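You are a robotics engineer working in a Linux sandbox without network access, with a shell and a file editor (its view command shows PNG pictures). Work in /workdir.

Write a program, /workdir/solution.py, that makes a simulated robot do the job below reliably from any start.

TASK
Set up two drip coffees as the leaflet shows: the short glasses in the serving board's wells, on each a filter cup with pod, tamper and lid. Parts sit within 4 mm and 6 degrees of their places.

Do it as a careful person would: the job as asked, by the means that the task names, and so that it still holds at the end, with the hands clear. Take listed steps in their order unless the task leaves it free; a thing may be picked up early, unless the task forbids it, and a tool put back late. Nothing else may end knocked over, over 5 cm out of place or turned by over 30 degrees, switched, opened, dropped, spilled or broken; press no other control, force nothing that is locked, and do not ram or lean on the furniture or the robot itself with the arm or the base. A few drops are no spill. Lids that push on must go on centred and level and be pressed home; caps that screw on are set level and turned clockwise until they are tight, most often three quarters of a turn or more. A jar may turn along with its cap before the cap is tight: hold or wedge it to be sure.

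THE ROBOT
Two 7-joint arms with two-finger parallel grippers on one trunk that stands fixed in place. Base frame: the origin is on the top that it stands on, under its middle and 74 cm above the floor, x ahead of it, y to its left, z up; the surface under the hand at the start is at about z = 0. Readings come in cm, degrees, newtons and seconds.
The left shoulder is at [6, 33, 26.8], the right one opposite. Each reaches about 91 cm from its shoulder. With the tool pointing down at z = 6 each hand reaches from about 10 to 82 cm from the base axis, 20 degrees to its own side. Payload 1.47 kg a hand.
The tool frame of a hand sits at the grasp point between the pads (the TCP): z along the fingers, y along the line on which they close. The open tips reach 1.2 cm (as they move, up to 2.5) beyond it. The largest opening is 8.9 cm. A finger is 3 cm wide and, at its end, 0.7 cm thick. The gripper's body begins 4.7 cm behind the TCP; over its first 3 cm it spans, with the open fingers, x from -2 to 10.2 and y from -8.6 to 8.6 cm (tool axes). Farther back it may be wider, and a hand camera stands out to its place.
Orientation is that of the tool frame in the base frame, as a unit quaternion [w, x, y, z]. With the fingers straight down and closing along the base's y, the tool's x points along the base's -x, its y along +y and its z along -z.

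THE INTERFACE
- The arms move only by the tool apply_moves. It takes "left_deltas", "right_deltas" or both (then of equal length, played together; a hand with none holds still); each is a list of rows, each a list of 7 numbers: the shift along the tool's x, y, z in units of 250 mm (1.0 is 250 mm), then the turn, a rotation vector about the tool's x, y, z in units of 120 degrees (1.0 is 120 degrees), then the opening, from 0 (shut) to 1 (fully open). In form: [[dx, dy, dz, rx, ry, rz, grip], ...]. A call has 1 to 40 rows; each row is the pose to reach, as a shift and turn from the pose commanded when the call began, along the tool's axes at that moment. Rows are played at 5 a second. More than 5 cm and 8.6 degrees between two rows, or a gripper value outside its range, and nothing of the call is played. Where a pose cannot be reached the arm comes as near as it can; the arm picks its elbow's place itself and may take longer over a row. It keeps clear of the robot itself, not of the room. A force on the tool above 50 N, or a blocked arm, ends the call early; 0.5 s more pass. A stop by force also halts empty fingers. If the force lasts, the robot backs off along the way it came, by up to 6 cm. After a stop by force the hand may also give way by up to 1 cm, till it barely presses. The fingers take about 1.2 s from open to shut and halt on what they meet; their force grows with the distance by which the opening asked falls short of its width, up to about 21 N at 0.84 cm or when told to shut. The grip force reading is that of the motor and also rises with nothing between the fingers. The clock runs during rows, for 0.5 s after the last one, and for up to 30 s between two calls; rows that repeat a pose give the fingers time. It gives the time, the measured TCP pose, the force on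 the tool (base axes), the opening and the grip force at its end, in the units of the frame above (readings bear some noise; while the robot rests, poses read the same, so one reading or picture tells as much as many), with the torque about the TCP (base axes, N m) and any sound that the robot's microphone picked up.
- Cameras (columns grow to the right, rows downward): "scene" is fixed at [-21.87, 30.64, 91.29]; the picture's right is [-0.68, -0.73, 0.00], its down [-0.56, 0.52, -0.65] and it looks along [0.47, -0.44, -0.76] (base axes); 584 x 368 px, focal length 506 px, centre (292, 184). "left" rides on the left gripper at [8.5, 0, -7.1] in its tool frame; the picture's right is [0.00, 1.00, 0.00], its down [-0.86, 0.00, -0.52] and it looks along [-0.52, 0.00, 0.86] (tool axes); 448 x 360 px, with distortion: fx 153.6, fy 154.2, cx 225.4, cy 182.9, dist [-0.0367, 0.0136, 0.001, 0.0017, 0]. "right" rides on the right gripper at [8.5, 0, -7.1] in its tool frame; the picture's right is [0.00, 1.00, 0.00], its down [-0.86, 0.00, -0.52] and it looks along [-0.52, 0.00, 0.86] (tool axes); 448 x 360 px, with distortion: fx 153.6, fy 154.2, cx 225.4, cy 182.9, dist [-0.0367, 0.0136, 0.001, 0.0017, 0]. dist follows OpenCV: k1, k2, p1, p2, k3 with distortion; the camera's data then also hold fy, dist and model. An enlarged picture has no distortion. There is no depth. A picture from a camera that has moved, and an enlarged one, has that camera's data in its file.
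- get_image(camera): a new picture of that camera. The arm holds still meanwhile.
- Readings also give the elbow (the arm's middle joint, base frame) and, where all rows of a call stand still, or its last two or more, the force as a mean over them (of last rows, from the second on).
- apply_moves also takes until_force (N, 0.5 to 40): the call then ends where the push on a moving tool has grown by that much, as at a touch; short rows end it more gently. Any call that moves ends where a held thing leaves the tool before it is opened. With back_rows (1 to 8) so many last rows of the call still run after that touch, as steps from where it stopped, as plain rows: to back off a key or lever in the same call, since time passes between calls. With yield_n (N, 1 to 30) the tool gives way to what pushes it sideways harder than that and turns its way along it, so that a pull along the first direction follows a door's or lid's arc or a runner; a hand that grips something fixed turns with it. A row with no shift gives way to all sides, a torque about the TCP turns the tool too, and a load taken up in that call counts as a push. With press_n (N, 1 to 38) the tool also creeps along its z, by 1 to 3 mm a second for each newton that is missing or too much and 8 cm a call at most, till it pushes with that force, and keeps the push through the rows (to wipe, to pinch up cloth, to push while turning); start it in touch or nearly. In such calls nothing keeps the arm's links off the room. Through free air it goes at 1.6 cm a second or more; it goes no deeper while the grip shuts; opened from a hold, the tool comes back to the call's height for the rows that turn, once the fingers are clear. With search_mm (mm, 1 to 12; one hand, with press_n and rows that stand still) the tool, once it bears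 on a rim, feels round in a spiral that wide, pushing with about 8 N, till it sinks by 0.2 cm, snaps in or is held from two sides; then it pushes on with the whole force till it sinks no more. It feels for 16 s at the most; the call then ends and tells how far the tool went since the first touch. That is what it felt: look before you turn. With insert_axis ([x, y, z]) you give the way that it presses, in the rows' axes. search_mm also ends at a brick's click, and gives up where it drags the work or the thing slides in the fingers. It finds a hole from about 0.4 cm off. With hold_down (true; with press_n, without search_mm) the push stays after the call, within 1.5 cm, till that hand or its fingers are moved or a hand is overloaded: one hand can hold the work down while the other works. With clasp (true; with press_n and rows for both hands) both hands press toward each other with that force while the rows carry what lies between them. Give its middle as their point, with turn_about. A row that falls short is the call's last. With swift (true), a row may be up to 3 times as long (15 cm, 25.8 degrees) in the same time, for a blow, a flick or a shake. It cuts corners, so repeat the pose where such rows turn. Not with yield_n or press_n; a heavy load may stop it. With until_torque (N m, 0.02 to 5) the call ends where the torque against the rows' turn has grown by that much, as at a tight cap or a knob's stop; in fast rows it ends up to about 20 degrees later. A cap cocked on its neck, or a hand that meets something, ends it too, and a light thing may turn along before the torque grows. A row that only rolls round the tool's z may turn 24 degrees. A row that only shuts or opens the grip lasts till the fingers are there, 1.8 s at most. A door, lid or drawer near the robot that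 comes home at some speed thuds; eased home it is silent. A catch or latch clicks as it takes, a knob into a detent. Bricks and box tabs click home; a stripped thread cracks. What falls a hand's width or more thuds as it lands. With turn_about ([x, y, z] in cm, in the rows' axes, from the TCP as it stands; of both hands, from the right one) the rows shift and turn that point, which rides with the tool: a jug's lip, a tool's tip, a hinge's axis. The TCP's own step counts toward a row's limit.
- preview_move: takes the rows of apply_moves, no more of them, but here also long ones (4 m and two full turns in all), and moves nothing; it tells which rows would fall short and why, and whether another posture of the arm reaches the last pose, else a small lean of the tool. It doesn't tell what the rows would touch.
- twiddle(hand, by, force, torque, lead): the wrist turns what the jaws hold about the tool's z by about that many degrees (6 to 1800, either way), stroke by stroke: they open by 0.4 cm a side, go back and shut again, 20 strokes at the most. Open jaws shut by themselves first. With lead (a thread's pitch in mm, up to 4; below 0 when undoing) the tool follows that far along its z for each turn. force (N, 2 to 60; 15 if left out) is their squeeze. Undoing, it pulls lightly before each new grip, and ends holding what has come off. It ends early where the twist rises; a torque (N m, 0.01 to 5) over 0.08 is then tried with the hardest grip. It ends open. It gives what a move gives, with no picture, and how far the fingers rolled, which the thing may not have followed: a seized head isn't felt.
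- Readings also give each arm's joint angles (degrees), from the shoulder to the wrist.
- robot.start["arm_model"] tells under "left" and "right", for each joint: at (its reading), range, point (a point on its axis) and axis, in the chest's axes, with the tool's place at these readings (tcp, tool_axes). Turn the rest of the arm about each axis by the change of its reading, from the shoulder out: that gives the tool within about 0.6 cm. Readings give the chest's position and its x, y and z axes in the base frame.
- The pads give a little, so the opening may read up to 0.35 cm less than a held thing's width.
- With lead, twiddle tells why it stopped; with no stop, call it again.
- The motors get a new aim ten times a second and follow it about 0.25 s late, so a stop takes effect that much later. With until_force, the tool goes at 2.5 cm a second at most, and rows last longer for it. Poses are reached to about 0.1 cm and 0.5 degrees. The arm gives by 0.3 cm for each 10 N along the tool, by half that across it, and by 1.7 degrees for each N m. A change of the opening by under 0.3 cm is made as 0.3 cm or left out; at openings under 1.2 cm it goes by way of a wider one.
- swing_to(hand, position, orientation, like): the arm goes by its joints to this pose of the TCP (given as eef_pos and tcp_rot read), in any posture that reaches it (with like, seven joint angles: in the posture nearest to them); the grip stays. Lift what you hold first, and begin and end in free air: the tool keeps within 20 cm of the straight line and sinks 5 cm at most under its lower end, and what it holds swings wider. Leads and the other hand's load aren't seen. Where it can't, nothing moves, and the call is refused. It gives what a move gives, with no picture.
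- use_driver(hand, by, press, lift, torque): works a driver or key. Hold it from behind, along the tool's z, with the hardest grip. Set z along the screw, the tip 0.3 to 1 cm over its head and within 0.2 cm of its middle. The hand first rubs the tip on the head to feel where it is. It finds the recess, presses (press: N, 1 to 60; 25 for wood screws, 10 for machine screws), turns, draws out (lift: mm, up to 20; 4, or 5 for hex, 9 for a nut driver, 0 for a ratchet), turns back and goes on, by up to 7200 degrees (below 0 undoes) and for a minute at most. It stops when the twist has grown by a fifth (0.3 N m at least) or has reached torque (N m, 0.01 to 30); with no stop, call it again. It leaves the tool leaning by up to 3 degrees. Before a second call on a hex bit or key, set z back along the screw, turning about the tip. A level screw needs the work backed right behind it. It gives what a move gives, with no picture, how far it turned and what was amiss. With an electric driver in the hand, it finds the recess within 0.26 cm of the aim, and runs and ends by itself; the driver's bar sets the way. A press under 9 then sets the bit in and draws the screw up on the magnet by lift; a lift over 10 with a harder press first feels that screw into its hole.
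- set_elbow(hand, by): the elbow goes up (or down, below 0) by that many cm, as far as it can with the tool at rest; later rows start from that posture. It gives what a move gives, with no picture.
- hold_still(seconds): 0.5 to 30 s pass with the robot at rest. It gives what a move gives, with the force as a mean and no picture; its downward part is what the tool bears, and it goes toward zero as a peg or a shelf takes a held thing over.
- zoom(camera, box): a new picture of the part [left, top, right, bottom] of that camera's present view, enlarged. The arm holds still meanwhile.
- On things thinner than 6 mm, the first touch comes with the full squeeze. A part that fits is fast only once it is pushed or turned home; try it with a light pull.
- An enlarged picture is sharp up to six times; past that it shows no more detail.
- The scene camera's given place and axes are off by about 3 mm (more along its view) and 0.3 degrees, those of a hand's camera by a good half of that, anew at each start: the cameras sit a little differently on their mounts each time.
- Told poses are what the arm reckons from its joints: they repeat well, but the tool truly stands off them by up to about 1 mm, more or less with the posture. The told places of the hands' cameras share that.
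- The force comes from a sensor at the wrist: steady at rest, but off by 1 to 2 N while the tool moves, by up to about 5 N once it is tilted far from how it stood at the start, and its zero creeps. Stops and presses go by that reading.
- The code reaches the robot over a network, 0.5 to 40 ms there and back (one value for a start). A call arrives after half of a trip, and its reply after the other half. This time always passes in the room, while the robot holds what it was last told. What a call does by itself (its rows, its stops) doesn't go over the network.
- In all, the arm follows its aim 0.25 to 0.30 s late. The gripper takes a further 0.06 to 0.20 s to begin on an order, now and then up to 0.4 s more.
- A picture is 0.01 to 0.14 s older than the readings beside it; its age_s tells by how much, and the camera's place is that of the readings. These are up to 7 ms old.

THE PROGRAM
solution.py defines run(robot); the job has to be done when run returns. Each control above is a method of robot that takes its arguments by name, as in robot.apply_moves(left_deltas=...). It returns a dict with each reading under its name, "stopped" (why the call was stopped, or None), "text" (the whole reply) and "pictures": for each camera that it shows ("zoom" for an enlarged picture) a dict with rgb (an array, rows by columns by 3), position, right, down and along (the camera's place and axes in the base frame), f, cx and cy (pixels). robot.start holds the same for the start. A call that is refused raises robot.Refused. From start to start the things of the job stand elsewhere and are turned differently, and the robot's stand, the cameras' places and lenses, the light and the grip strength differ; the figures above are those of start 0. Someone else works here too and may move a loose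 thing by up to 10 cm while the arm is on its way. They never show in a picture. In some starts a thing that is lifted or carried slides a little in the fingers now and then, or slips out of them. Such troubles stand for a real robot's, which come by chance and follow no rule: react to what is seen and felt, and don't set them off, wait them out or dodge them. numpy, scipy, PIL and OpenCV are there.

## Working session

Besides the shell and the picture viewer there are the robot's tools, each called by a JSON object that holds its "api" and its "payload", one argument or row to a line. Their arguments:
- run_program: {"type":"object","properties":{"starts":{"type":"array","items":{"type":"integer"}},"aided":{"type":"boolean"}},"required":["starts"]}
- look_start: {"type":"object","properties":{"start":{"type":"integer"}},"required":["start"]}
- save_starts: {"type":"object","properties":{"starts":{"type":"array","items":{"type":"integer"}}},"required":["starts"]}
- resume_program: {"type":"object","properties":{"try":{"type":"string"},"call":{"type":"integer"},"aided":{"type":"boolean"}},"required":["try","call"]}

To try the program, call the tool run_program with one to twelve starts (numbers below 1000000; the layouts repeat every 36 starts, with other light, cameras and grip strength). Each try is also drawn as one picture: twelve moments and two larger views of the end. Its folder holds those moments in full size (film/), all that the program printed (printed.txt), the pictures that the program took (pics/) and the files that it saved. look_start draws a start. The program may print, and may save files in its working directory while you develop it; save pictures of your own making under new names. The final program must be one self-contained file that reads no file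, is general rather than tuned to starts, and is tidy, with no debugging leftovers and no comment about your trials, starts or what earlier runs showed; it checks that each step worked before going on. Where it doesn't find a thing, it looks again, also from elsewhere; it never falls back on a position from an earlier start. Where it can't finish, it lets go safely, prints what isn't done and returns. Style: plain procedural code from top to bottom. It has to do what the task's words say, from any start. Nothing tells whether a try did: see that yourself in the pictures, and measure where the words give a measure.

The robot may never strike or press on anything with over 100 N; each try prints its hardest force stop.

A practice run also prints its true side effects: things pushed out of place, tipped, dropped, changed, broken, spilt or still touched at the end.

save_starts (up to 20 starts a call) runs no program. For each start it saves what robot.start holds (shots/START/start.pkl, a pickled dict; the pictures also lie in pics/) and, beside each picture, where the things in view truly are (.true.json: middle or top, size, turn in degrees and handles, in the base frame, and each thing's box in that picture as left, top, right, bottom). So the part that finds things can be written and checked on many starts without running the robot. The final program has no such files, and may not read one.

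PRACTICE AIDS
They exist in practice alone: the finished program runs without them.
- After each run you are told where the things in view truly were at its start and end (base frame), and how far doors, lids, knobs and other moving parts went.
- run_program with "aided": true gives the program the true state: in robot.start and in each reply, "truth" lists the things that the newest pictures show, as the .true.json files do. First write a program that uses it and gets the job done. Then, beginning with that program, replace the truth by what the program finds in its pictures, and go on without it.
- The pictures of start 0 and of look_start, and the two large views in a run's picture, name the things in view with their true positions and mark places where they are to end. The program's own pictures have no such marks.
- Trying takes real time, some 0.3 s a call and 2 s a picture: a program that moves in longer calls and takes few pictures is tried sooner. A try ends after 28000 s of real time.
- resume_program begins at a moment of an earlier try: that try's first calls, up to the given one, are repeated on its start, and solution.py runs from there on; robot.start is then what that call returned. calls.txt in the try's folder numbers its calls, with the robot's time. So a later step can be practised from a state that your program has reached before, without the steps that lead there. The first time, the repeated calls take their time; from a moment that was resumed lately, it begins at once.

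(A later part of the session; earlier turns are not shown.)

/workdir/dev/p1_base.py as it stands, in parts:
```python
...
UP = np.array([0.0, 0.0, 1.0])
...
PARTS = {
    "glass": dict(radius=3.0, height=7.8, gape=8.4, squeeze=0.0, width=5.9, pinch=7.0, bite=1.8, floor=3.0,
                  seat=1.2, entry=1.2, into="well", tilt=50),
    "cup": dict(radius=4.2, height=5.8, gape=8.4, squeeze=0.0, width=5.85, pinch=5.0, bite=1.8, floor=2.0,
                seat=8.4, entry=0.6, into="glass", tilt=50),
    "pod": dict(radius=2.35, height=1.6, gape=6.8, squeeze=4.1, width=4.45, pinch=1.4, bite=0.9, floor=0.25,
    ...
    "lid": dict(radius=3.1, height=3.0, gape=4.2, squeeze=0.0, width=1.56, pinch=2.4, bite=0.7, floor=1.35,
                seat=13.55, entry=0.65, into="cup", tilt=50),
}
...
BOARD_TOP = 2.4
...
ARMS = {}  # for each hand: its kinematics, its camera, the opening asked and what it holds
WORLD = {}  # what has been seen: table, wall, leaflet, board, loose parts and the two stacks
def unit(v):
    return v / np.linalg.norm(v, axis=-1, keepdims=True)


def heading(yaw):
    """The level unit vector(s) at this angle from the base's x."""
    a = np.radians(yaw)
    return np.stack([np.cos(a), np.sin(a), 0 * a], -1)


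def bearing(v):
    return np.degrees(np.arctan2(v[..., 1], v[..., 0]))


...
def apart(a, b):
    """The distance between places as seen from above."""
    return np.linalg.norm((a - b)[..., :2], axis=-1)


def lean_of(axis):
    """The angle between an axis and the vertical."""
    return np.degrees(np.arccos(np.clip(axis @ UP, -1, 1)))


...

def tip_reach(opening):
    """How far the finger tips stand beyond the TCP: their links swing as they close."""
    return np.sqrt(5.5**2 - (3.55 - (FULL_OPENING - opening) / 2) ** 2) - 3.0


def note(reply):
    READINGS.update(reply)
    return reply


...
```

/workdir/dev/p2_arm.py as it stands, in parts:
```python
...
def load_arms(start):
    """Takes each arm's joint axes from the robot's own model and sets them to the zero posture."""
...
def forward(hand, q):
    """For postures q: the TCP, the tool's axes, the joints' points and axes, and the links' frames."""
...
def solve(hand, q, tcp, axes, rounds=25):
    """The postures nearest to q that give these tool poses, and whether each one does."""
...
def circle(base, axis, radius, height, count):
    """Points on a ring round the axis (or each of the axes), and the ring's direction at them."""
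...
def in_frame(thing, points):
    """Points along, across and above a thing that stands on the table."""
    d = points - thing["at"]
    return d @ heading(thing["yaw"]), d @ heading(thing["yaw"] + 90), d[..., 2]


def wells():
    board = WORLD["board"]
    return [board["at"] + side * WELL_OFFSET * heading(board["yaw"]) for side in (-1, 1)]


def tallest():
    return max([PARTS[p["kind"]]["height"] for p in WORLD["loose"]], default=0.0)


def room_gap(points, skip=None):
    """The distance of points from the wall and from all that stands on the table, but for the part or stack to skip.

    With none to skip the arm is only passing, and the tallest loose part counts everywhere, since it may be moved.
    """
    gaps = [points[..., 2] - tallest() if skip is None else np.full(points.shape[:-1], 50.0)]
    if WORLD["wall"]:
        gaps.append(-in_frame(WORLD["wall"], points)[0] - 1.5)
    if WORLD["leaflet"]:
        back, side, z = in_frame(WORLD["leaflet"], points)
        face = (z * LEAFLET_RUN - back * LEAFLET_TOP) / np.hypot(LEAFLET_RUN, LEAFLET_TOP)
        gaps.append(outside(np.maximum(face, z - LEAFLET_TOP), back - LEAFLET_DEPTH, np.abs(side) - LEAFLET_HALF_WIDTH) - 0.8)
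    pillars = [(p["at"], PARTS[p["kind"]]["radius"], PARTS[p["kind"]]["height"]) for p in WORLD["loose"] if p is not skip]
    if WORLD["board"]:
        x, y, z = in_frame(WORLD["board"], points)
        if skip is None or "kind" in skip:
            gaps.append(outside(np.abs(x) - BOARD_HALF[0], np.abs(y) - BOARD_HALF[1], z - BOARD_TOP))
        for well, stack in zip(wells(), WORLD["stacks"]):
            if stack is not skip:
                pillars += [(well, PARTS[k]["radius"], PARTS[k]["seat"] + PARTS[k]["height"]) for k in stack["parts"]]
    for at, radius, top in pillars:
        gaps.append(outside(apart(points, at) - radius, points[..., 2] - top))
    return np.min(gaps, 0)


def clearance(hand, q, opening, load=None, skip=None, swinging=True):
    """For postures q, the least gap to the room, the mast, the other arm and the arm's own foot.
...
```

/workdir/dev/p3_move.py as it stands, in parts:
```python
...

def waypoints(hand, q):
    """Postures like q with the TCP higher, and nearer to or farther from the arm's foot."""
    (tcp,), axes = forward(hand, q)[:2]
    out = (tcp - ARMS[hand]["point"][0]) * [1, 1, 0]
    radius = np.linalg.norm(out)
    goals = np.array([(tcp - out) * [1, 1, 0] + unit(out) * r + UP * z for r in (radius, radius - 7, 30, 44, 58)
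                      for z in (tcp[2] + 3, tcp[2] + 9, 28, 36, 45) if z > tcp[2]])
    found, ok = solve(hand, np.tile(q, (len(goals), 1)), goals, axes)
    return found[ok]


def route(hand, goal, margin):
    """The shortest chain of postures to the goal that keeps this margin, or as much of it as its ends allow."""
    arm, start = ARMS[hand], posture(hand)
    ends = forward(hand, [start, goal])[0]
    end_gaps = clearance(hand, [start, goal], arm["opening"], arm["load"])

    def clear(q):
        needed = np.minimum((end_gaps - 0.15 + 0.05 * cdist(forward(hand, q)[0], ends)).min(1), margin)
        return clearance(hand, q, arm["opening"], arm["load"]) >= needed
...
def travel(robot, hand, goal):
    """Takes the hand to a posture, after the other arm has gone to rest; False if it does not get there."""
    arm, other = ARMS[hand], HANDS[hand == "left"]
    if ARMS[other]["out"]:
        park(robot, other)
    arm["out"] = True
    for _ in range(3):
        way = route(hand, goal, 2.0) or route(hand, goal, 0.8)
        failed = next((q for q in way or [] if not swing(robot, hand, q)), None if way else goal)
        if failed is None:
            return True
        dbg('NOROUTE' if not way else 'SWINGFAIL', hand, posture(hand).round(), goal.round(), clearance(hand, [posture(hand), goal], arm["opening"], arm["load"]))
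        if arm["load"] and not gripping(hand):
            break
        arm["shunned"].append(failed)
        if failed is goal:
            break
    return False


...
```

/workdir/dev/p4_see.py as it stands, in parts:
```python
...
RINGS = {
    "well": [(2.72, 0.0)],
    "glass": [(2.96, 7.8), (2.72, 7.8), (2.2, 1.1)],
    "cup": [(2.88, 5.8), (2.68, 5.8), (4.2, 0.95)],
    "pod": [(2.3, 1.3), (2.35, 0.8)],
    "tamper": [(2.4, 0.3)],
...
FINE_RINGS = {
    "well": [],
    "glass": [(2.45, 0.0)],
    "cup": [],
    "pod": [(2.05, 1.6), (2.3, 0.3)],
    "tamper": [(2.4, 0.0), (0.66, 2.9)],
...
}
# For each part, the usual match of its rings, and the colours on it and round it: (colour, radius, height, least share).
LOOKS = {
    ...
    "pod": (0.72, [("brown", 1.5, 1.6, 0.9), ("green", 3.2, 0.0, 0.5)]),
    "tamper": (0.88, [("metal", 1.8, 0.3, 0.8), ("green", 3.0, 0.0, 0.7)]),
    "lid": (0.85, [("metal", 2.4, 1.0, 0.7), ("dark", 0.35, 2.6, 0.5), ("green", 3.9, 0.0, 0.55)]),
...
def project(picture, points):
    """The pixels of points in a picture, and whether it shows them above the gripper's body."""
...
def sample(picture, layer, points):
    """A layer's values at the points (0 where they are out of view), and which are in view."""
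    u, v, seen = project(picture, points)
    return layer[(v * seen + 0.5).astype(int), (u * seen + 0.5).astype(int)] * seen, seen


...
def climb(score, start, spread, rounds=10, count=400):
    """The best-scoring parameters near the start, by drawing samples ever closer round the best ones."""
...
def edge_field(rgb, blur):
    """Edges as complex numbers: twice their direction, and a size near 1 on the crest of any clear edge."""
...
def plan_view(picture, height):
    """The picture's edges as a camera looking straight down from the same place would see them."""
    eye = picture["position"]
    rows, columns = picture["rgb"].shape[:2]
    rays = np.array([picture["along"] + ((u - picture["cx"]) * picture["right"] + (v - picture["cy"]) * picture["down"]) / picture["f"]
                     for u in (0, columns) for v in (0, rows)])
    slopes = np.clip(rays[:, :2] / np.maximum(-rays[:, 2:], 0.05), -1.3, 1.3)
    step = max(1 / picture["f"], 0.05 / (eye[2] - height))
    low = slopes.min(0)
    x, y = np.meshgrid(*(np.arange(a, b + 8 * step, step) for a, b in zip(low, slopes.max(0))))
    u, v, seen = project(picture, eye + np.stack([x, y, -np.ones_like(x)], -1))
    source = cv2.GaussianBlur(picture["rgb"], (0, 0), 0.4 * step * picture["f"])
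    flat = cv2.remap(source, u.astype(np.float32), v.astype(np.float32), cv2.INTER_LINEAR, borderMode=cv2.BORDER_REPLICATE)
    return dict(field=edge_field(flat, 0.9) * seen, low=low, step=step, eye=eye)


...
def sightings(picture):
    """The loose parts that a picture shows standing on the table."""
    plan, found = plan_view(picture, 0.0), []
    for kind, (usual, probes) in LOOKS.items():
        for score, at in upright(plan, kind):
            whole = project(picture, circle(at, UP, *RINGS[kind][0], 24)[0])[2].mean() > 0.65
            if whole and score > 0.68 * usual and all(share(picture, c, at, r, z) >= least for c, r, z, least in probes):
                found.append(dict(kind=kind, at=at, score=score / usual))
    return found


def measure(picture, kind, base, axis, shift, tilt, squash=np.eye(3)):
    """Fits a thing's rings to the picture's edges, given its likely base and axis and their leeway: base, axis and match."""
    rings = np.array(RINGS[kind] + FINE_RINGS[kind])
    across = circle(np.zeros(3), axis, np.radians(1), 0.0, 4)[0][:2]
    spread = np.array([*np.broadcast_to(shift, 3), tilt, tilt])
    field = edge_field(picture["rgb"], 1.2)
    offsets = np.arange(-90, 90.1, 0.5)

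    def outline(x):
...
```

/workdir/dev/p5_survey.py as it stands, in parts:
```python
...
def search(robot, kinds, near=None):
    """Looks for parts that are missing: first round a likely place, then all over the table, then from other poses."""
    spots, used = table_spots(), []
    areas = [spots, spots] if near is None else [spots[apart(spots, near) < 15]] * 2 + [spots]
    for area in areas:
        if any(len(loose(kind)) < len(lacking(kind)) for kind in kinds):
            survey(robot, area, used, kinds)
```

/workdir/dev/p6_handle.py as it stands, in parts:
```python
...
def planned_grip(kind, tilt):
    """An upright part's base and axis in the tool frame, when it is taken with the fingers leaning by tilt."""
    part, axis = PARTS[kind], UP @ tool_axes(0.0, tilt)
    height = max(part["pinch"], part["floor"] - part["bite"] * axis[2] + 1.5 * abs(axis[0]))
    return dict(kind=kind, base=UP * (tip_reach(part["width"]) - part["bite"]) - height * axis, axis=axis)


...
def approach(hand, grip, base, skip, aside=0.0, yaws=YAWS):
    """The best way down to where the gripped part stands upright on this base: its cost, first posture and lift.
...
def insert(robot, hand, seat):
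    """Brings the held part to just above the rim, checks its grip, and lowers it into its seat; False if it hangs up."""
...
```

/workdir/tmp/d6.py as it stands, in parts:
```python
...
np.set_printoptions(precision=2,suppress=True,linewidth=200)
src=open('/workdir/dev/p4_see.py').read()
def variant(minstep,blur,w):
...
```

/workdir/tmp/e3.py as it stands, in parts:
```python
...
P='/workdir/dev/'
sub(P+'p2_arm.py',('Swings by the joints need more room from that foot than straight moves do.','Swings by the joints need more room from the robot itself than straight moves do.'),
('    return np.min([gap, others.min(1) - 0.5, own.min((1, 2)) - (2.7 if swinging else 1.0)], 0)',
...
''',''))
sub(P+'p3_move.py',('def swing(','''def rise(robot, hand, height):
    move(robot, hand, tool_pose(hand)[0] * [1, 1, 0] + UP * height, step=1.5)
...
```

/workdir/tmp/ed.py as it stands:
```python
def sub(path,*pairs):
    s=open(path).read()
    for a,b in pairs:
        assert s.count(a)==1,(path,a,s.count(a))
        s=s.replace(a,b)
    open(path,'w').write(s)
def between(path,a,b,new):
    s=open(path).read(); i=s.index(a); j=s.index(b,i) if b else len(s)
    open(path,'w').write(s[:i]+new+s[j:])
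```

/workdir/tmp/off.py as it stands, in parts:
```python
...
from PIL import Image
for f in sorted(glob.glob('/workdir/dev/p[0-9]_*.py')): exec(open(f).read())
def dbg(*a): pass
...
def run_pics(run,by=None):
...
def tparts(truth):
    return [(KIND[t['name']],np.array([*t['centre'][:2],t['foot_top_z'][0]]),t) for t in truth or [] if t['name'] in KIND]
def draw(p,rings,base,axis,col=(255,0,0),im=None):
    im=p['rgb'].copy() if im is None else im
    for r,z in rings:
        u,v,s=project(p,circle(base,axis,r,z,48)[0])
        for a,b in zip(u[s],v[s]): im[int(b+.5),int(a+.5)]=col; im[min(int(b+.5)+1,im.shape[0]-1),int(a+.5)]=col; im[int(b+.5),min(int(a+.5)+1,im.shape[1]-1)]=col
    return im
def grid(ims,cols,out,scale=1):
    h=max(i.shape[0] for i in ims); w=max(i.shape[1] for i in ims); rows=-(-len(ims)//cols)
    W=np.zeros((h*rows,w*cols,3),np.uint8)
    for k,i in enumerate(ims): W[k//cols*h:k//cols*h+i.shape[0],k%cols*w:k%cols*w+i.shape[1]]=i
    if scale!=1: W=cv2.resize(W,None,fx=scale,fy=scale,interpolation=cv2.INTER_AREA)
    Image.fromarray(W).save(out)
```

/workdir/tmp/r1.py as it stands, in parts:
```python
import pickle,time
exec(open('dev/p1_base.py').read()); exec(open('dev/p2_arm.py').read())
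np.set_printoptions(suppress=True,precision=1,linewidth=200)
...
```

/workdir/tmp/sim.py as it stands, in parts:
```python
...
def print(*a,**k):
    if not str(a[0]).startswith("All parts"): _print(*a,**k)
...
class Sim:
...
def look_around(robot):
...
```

```bash
cd /workdir && cat > tmp/q5.py <<'EOF'
import json,sys,re,collections,numpy as np
np.set_printoptions(precision=2,suppress=True,linewidth=200)
S=collections.defaultdict(list); LE=collections.defaultdict(list); PL=collections.defaultdict(list)
for d in sys.argv[1:]:
    kind=None
    for l in open(d+'/dev.log'):
        m=re.search(r'see (\w+) (\w+) pic (\d+) moved \[(.*?)\] lean (\S+) match (\S+) err (\[.*?\])t(\d+)',l)
        if m:
            mv=np.array(list(map(float,m[4].split())))
            if m[2]=='check_grip':
                kind=m[1]; LE[kind].append((float(m[5]),int(m[8]),float(m[6])))
                if np.linalg.norm(mv)>.55 or int(m[8])>2: print(d[5:],l.strip()[:150])
            if m[2]=='set_in': last=int(m[8])
        m=re.search(r'short by (\S+)',l)
        if m: S[kind].append(float(m[1]))
        m=re.search(r'PLACED (\w+) rel \[(.*?)\] abs \[(.*?)\] lean (\S+)',l)
        if m: PL[m[1]].append((np.hypot(*list(map(float,m[2].split()))[:2]),np.hypot(*map(float,m[3].split())),float(m[4]) if last<2 else np.nan,float(m[2].split()[2])))
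for k in S:
    v=np.array(LE[k]); ok=v[:,1]<2
    print(k,'short',np.percentile(S[k],[0,10,50,90,95,100]),'false lean',np.percentile(v[ok,0],[50,90,100]),'match',np.percentile(v[:,2],[0,10,50]))
    p=np.array(PL[k]); print('    rel',np.percentile(p[:,0],[50,90,100]),'abs',np.percentile(p[:,1],[50,90,100]),'lean',np.nanpercentile(p[:,2],[50,90,100]),'dz',np.percentile(p[:,3],[0,10,50,90,100]))
EOF
python3 tmp/q5.py runs/013_* runs/014_*
```

```text
013_start19 [ 224.6]   see tamper check_grip pic 70 moved [-0.06 -0.01 -0.56] lean 3.79 match 0.40 err [0.1, -0.0, -0.2]t1
013_start29 [ 311.4]   see lid check_grip pic 82 moved [-0.11  0.15 -0.07] lean 1.41 match 0.53 err [0.19, 0.0, -0.05]t3
013_start29 [ 315.6]   see lid check_grip pic 84 moved [ 0.01 -0.03  0.06] lean 1.50 match 0.53 err [0.27, -0.07, 0.05]t3
014_start39 [ 375.7]   see lid check_grip pic 104 moved [-0.09 -0.25 -0.24] lean 3.10 match 0.51 err [-0.01, 0.03, -0.17]t7
glass short [-0.28 -0.23 -0.13 -0.05 -0.04  0.19] false lean [0.45 0.82 1.44] match [0.38 0.43 0.48]
    rel [0.07 0.13 0.23] abs [0.07 0.13 0.23] lean [0.23 0.46 1.3 ] dz [-0.23 -0.19 -0.14 -0.07 -0.05]
cup short [-0.11 -0.02  0.07  0.11  0.13  0.18] false lean [0.29 0.57 1.28] match [0.51 0.56 0.63]
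    rel [0.09 0.16 0.21] abs [0.08 0.14 0.22] lean [0.32 0.63 2.75] dz [-0.2   0.02  0.1   0.16  0.19]
pod short [-0.09 -0.07 -0.01  0.07  0.08  0.19] false lean [0.69 1.21 2.64] match [0.54 0.59 0.63]
    rel [0.13 0.21 0.32] abs [0.1  0.21 0.24] lean [1.04 1.92 2.38] dz [0.13 0.18 0.25 0.31 0.5 ]
tamper short [-0.42 -0.34 -0.17  0.01  0.18  0.32] false lean [2.73 3.77 6.21] match [0.37 0.41 0.45]
    rel [0.17 0.26 0.4 ] abs [0.13 0.19 0.4 ] lean [0.39 1.87 2.43] dz [-0.13 -0.05  0.05  0.09  0.26]
lid short [-0.22 -0.16 -0.1  -0.01  0.25  0.47] false lean [1.77 3.   3.73] match [0.5  0.52 0.56]
    rel [0.08 0.18 0.3 ] abs [0.07 0.16 0.35] lean [1.73 2.92 3.12] dz [-0.14 -0.09  0.06  0.28  0.48]
```

```bash
cd /workdir && cat > tmp/q6.py <<'EOF'
exec(open('/workdir/tmp/off.py').read())
ims=[]
for x,p in run_pics('runs/014_start46',['survey']):
    for k,a,t in tparts(x['truth']):
        if k=='glass' and t['tilt']>50:
            u,v,s=project(p,np.array(t['centre']))
            if s and 60<u<p['rgb'].shape[1]-60 and 60<v<p['rgb'].shape[0]-60: ims.append(p['rgb']); T=t; print(x['n'],p['position'].round(1),p['f'])
print(T); grid(ims[:6],3,'tmp/m.png',0.9)
EOF
python3 tmp/q6.py
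```

```text
44 [41.3  9.  41.8] 449.6
48 [24.9 18.4 41.7] 448.4
49 [ 29.3 -24.5  41.7] 442.8
70 [18.5 11.4 41.6] 442.8
{'name': 'short glass', 'centre': [36.3, 8.4, 2.8], 'size': [6.0, 5.8, 7.8], 'yaw': -1.0, 'tilt': 86, 'foot_top_z': [-1.3, 6.8]}
```

View /workdir/tmp/m.png

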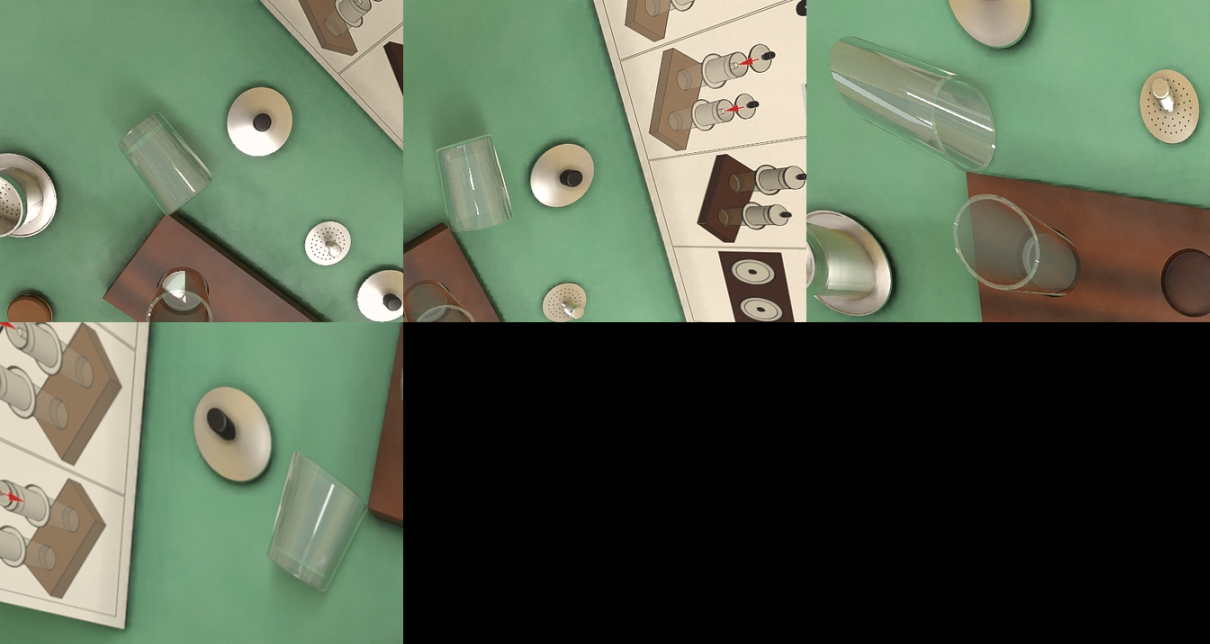

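```bash
cd /workdir && cat > tmp/q7.py <<'EOF'
import sys; sys.argv=['x']
exec(open('/workdir/tmp/sim.py').read().split("if __name__")[0])
r=Sim(3); note(r.start); load_arms(r.start)
WORLD.update(table=None, wall=None, leaflet=None, board=None, lost=None, loose=[], stacks=[dict(parts=['glass'], offset=np.zeros(3)) for _ in range(2)])
look_around(r); WORLD['loose']=[dict(p,score=1) for p in r.parts if p['kind'] not in ('glass',) and p['at'][0]>7]
a=np.array([84.,2,3,136,14,34,-51]); b=np.array([55.,-56,-1,171,1,53,-5]); g=planned_grip('cup',-12)
print(forward('right',[a,b])[0], ARMS['left']['rest'])
q=np.linspace(a,b,12); print(clearance('right',q,8.4,g)); 
w=waypoints('right',a); print(np.c_[forward('right',w)[0],clearance('right',w,8.4,g),[clearance('right',np.linspace(a,x,12),8.4,g).min() for x in w]])
# set-down feasibility by tilt and radius
WORLD.update(loose=[],leaflet=None,wall=None,board=None)
for kind in ('glass','cup'):
  for t in (35,46,55,-46,-55,-65,-75):
    g=planned_grip(kind,t); print(kind,t,np.array([approach('left',g,np.array([6.+rr,33,0]),g)[0] for rr in range(25,90,8)]))
EOF
python3 tmp/q7.py
```

```text
[[  6.6  13.1  12.4]
 [ 20.5 -12.   17.5]] [-40.  -44.6  -0.  128.5  -0.   96.1  -0. ]
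[1.3 0.9 1.3 1.5 1.9 2.9 4.1 4.3 4.3 4.1 3.8 3.6]
[[ 6.6 13.1 15.4 -0.2 -0.2]
 [ 6.6 13.1 21.4 -4.3 -4.3]
 [ 6.6 13.1 28.  -4.8 -6.1]
 [ 6.6 13.1 36.  -0.7 -7.1]
 [ 6.6 13.1 45.  -1.1 -7.3]
 [ 6.5  6.1 15.4 -2.9 -2.9]
 [ 6.5  6.1 21.4  0.2  0.2]
 [ 6.5  6.1 28.   1.3 -2. ]
 [ 6.5  6.1 36.   3.  -4.4]
 [ 6.5  6.1 45.   2.3 -6.4]
 [ 6.4 -3.  15.4 -5.9 -5.9]
 [ 6.4 -3.  21.4  0.1 -1.8]
 [ 6.4 -3.  28.   2.   0.3]
 [ 6.4 -3.  36.   3.8 -1.9]
 [ 6.4 -3.  45.   5.9 -4.1]
 [ 6.6 11.  15.4  1.2  1.2]
 [ 6.6 11.  21.4 -2.7 -2.7]
 [ 6.6 11.  28.  -3.1 -4.7]
 [ 6.6 11.  36.   0.1 -6.3]
 [ 6.6 11.  45.  -0.5 -7.2]
 [ 6.8 25.  15.4 -8.7 -8.7]
 [ 6.8 25.  21.4 -9.8 -9.8]
 [ 6.8 25.  28.  -8.6 -8.8]
 [ 6.8 25.  36.  -8.2 -9.1]
 [ 6.8 25.  45.  -3.4 -8.4]]
glass 35 [2.9 2.9 2.9 2.9 3.8 4.5 4.7 4.7 inf]
glass 46 [3.8 3.8 3.8 3.8 5.3 5.8 6.  6.1 inf]
glass 55 [10.  10.  10.  11.  11.9 12.3 12.4 12.2  inf]
glass -46 [7.5 7.6 7.  3.8 3.8 3.8 3.8 3.8 inf]
glass -55 [9.7 9.3 8.5 7.4 4.6 4.6 4.6 4.6 inf]
glass -65 [11.4  9.9  9.6  8.2  8.2  8.4  5.4  5.4  inf]
glass -75 [14.1 10.5 10.3  8.9  9.3  9.5  9.8  8.3  inf]
cup 35 [2.9 2.9 2.9 2.9 3.8 4.4 4.7 4.7 inf]
cup 46 [10.1 10.1 10.1 10.1 11.5 12.  12.2 12.3  inf]
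cup 55 [inf inf inf inf inf inf inf inf inf]
cup -46 [8.3 8.1 7.3 3.8 3.8 3.8 3.8 3.8 inf]
cup -55 [10.   9.4  8.7  7.6  5.3  4.6  4.6  4.6  inf]
cup -65 [15.   9.9  9.6  8.2  8.2  8.4  5.4  5.4  inf]
cup -75 [14.6 10.5 10.3  8.9  9.3  9.6  9.5  9.5  inf]
```

```bash
cd /workdir && cat > tmp/e4.py <<'EOF'
import sys; sys.path.insert(0,'/workdir/tmp')
from ed import *
P='/workdir/dev/'
# ---- base
sub(P+'p1_base.py',('seat=13.55, entry=0.65','seat=13.5, entry=0.7'),
('def tip_reach(','''def leaning(lean, toward):
    """The unit vector(s) that lean by this angle from the vertical, toward a bearing."""
    lean = np.radians(lean)[..., None]
    return np.sin(lean) * heading(toward) + np.cos(lean) * UP


def tip_reach('''))
# ---- arm
between(P+'p2_arm.py','def tallest(','def room_gap(','''def bulk(part):
    """An upright cylinder round a loose part: its middle, its radius and the height of its top."""
    radius, half = PARTS[part["kind"]]["radius"], part["axis"] * PARTS[part["kind"]]["height"] / 2
    middle = part["at"] + half
    return middle, np.hypot(radius, apart(half, 0)), middle[2] + abs(half[2]) + radius * apart(part["axis"], 0)


def tallest():
    return max([bulk(part)[2] for part in WORLD["loose"]], default=0.0)


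''')
sub(P+'p2_arm.py',('''    pillars = [(p["at"], PARTS[p["kind"]]["radius"], PARTS[p["kind"]]["height"]) for p in WORLD["loose"] if p is not skip]
''','''    pillars = [bulk(part) for part in WORLD["loose"] if part is not skip]
'''))
# ---- move
between(P+'p3_move.py','def waypoints(','def route(','''def waypoints(hand, q):
    """Postures like q with the TCP higher, nearer to or farther from the arm's foot, or a little way round it."""
    (tcp,), axes = forward(hand, q)[:2]
    foot = ARMS[hand]["point"][0] * [1, 1, 0]
    radius, azimuth = apart(tcp, foot), bearing(tcp - foot)
    goals = [foot + heading(azimuth) * r + UP * z for r in (radius, radius - 7, 30, 44, 58)
             for z in (tcp[2] + 3, tcp[2] + 9, 28, 36, 45) if z > tcp[2]]
    goals += [tcp + heading(azimuth + side) * 10 + UP * z for side in (-90, 90) for z in (0.5, 6)]
    found, ok = solve(hand, np.tile(q, (len(goals), 1)), np.array(goals), axes)
    return found[ok]


''')
sub(P+'p3_move.py',('route(hand, goal, 2.0) or route(hand, goal, 0.8)','route(hand, goal, 2.0) or route(hand, goal, 0.6)'))
# ---- see
sub(P+'p4_see.py',('0.05 / (eye[2] - height)','0.12 / (eye[2] - height)'),('score > 0.68 * usual','score > 0.62 * usual'),('"tamper": (0.88,','"tamper": (0.86,'),
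('dict(kind=kind, at=at, score=score / usual)','dict(kind=kind, at=at, axis=UP, score=score / usual)'),
('# For each part, the usual match','''# The two ends (radius, height) of the tall parts' straight walls.
FLANKS = {"glass": [(2.45, 0.0), (2.98, 7.8)], "cup": [(2.88, 1.3), (2.88, 5.8)]}
# The lean of a part that lies on its side, and the height of its middle.
LYING = {"glass": [(86, 2.75)], "cup": [(105, 3.55)]}
# For each part, the usual match'''),
('def measure(','''def outline_match(picture, field, kind, poses):
    """For poses (x, y, z of a part's middle, lean, bearing): how well its outline follows the edges, and whether it is in view."""
    seen = project(picture, poses[:, :3])[2]
    axis = leaning(poses[seen, 3], poses[seen, 4])
    base = poses[seen, :3] - axis * PARTS[kind]["height"] / 2
    curves = [circle(base, axis, radius, height, 12) for radius, height in RINGS[kind] + FINE_RINGS[kind][:1]]
    if kind in FLANKS:
        side = unit(np.cross(axis, picture["position"] - base))[:, None]
        radius, height = np.linspace(*FLANKS[kind], 8).T[..., None]
        curves += [(base[:, None] + axis[:, None] * height + s * side * radius, axis[:, None].repeat(8, 1)) for s in (-1, 1)]
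    points, along = np.concatenate(curves, 2)
    (u, v, _), (u1, v1, _) = project(picture, points), project(picture, points + 0.01 * along)
    edges, shown = sample(picture, field, points)
    match, weight = np.zeros(len(poses)), np.zeros(len(poses))
    match[seen] = -(edges * np.exp(-2j * np.arctan2(v1 - v, u1 - u))).real.mean(1)
    weight[seen] = shown.mean(1)
    return np.array([match, weight])


def fallen(pictures, kind, spots):
    """The pose, however it lies or leans near these spots, in which a part best matches all the pictures; None if none does."""
    sharp = [edge_field(p["rgb"], 1.0) for p in pictures]
    soft = [2.5 * cv2.GaussianBlur(f.view("2f4").reshape(*f.shape, 2), (0, 0), 3.0).view(np.complex64)[..., 0] for f in sharp]

    def score(poses, fields):
        match, weight = sum(outline_match(p, field, kind, poses) for p, field in zip(pictures, fields))
        return match / (weight + 0.5)

    radius, height = PARTS[kind]["radius"], PARTS[kind]["height"]
    rests = [(z, lean, bearing_) for lean, z in LYING.get(kind, []) for bearing_ in range(0, 360, 12)]
    for lean, count in ((0, 1), (18, 6), (36, 10)):
        z = height / 2 * np.cos(np.radians(lean)) + radius * np.sin(np.radians(lean))
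        rests += [(z + up, lean, 360 * k / count) for up in (0, 1.2, BOARD_TOP) for k in range(count)]
    known = [bulk(part)[0] for part in WORLD["loose"]] + [w for w, stack in zip(wells(), WORLD["stacks"]) if stack["parts"]]

    def free(places):
        return cdist(places[:, :2], np.reshape(known, (-1, 3))[:, :2]).min(1, initial=9) > 2

    spots = spots[free(spots)]
    rough = np.concatenate([(lambda poses: np.column_stack([poses, score(poses, soft)]))(np.column_stack([spots[:, :2], np.tile(rest, (len(spots), 1))])) for rest in rests])
    fits = []
    for _ in range(24):
        pose = rough[rough[:, 5].argmax(), :5].copy()
        rough[(np.linalg.norm(rough[:, :3] - pose[:3], axis=1) < 2.5) & (leaning(*rough[:, 3:5].T) @ leaning(*pose[3:]) > 0.8), 5] = -1
        for fields, reach in ((soft, 1.0), (sharp, 0.4)):
            pose, value = climb(lambda poses: score(poses, fields), pose, np.array([0.4, 0.4, 0.5, 8, 12]) * reach, 6, 160)
        fits.append((value * free(pose[None])[0], pose))
    fits.sort(key=lambda fit: -fit[0])
    dbg('FALLEN', kind, len(pictures), len(spots), *[x for f in fits[:4] for x in (float(f[0]), f[1])])
    value, pose = fits[0]
    axis = leaning(*pose[3:])
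    return dict(kind=kind, at=pose[:3] - axis * height / 2, axis=axis, score=value) if value > 0.2 else None


def measure('''))
EOF
python3 tmp/e4.py && cat > tmp/q8.py <<'EOF'
exec(open('/workdir/tmp/off.py').read())
import time
np.set_printoptions(precision=2,suppress=True,linewidth=200)
def dbg(*a): print(*[f'{x:.2f}' if isinstance(x,float) else x for x in a])
run='runs/014_start46'
WORLD.update(pickle.load(open(run+'/world.pkl','rb'))); WORLD.update(stacks=[dict(parts=['glass']),dict(parts=['glass'])],loose=[])
L=[(x,p) for x,p in run_pics(run,['survey']) if x['n']>41]
for x,p in L: WORLD['loose']+=[s for s in sightings(p) if all(apart(s['at'],o['at'])>2 for o in WORLD['loose'])]
print(len(L),len(WORLD['loose']))
g=np.stack(np.meshgrid(np.arange(-20,20,.7),np.arange(-20,20,.7),[0]),-1).reshape(-1,3); g=g[apart(g,0)<20]+[38,16,0]
g=g[in_frame(WORLD['leaflet'],g)[0]<-1]
for m in (8,len(L)):
    t=time.time(); print(fallen([p for x,p in L[:m]],'glass',g)); print(time.time()-t)
EOF
python3 tmp/q8.py
```

```text
47 8
FALLEN glass 8 2145 0.27 [29.9   1.48  3.03 81.71  8.43] 0.26 [29.9   1.87  4.05 82.22 13.73] 0.24 [ 44.03   7.24   3.26  29.72 169.79] 0.22 [ 25.46  15.97   7.03  36.63 326.99]
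{'kind': 'glass', 'at': array([26.08,  0.92,  2.46]), 'axis': array([0.98, 0.15, 0.14]), 'score': np.float64(0.2714201743584246)}
10.043476819992065
FALLEN glass 47 2145 0.26 [29.87  1.57  3.14 81.89  8.2 ] 0.23 [ 36.21   8.6    2.85  85.96 268.23] 0.23 [ 27.94  -0.06   5.58  32.04 291.52] 0.22 [ 30.36   1.41   1.76  99.41 191.41]
{'kind': 'glass', 'at': array([26.05,  1.02,  2.59]), 'axis': array([0.98, 0.14, 0.14]), 'score': np.float64(0.2571917765536671)}
21.524763107299805
```

```bash
cd /workdir && cat > tmp/q9.py <<'EOF'
exec(open('/workdir/tmp/off.py').read())
np.set_printoptions(precision=2,suppress=True,linewidth=200)
run='runs/014_start46'
ims=[]
pose=np.array([36.21,8.6,2.85,85.96,268.23])
for x,p in run_pics(run,['survey']):
    if x['n']<=41: continue
    u,v,s=project(p,pose[:3])
    if not s: continue
    f=edge_field(p['rgb'],1.0)
    m,w=outline_match(p,f,'glass',pose[None])[:,0]
    def sc(P): a=outline_match(p,f,'glass',P); return a[0]
    best,val=climb(sc,pose,[.2,.2,.05,1,3],8,300)
    print(x['n'],x['hand'],p['position'].round(0),'lean',int(lean_of(unit(p['position']-pose[:3]))),'%.2f %.2f'%(m,w),best,'%.2f'%val)
    if w>.99 and len(ims)<12:
        ax=leaning(*best[3:]); im=draw(p,RINGS['glass']+FINE_RINGS['glass'],best[:3]-ax*3.9,ax)
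        E=np.repeat((np.abs(f)*255).clip(0,255).astype(np.uint8)[...,None],3,2)
        for I in (p['rgb'],E,im): ims.append(cv2.resize(cv2.getRectSubPix(I,(170,170),(float(u),float(v))),None,fx=1.2,fy=1.2))
grid(ims,6,'tmp/m.png')
EOF
python3 tmp/q9.py
```

```text
44 right [41.  9. 42.] lean 7 0.33 1.00 [ 36.2    8.58   2.89  86.02 267.07] 0.42
46 right [25. 18. 42.] lean 21 0.21 1.00 [ 36.04   8.57   2.8   86.66 268.03] 0.27
48 right [25. 18. 42.] lean 21 0.22 1.00 [ 36.03   8.57   2.81  86.95 268.32] 0.31
49 right [ 29. -25.  42.] lean 41 0.28 1.00 [ 36.31   8.61   2.85  86.24 267.02] 0.38
61 right [ 60. -23.  42.] lean 45 0.20 0.77 [ 36.21   8.73   2.84  85.09 267.65] 0.24
70 left [19. 11. 42.] lean 24 0.22 1.00 [ 36.19   8.59   2.79  82.25 265.24] 0.39
```

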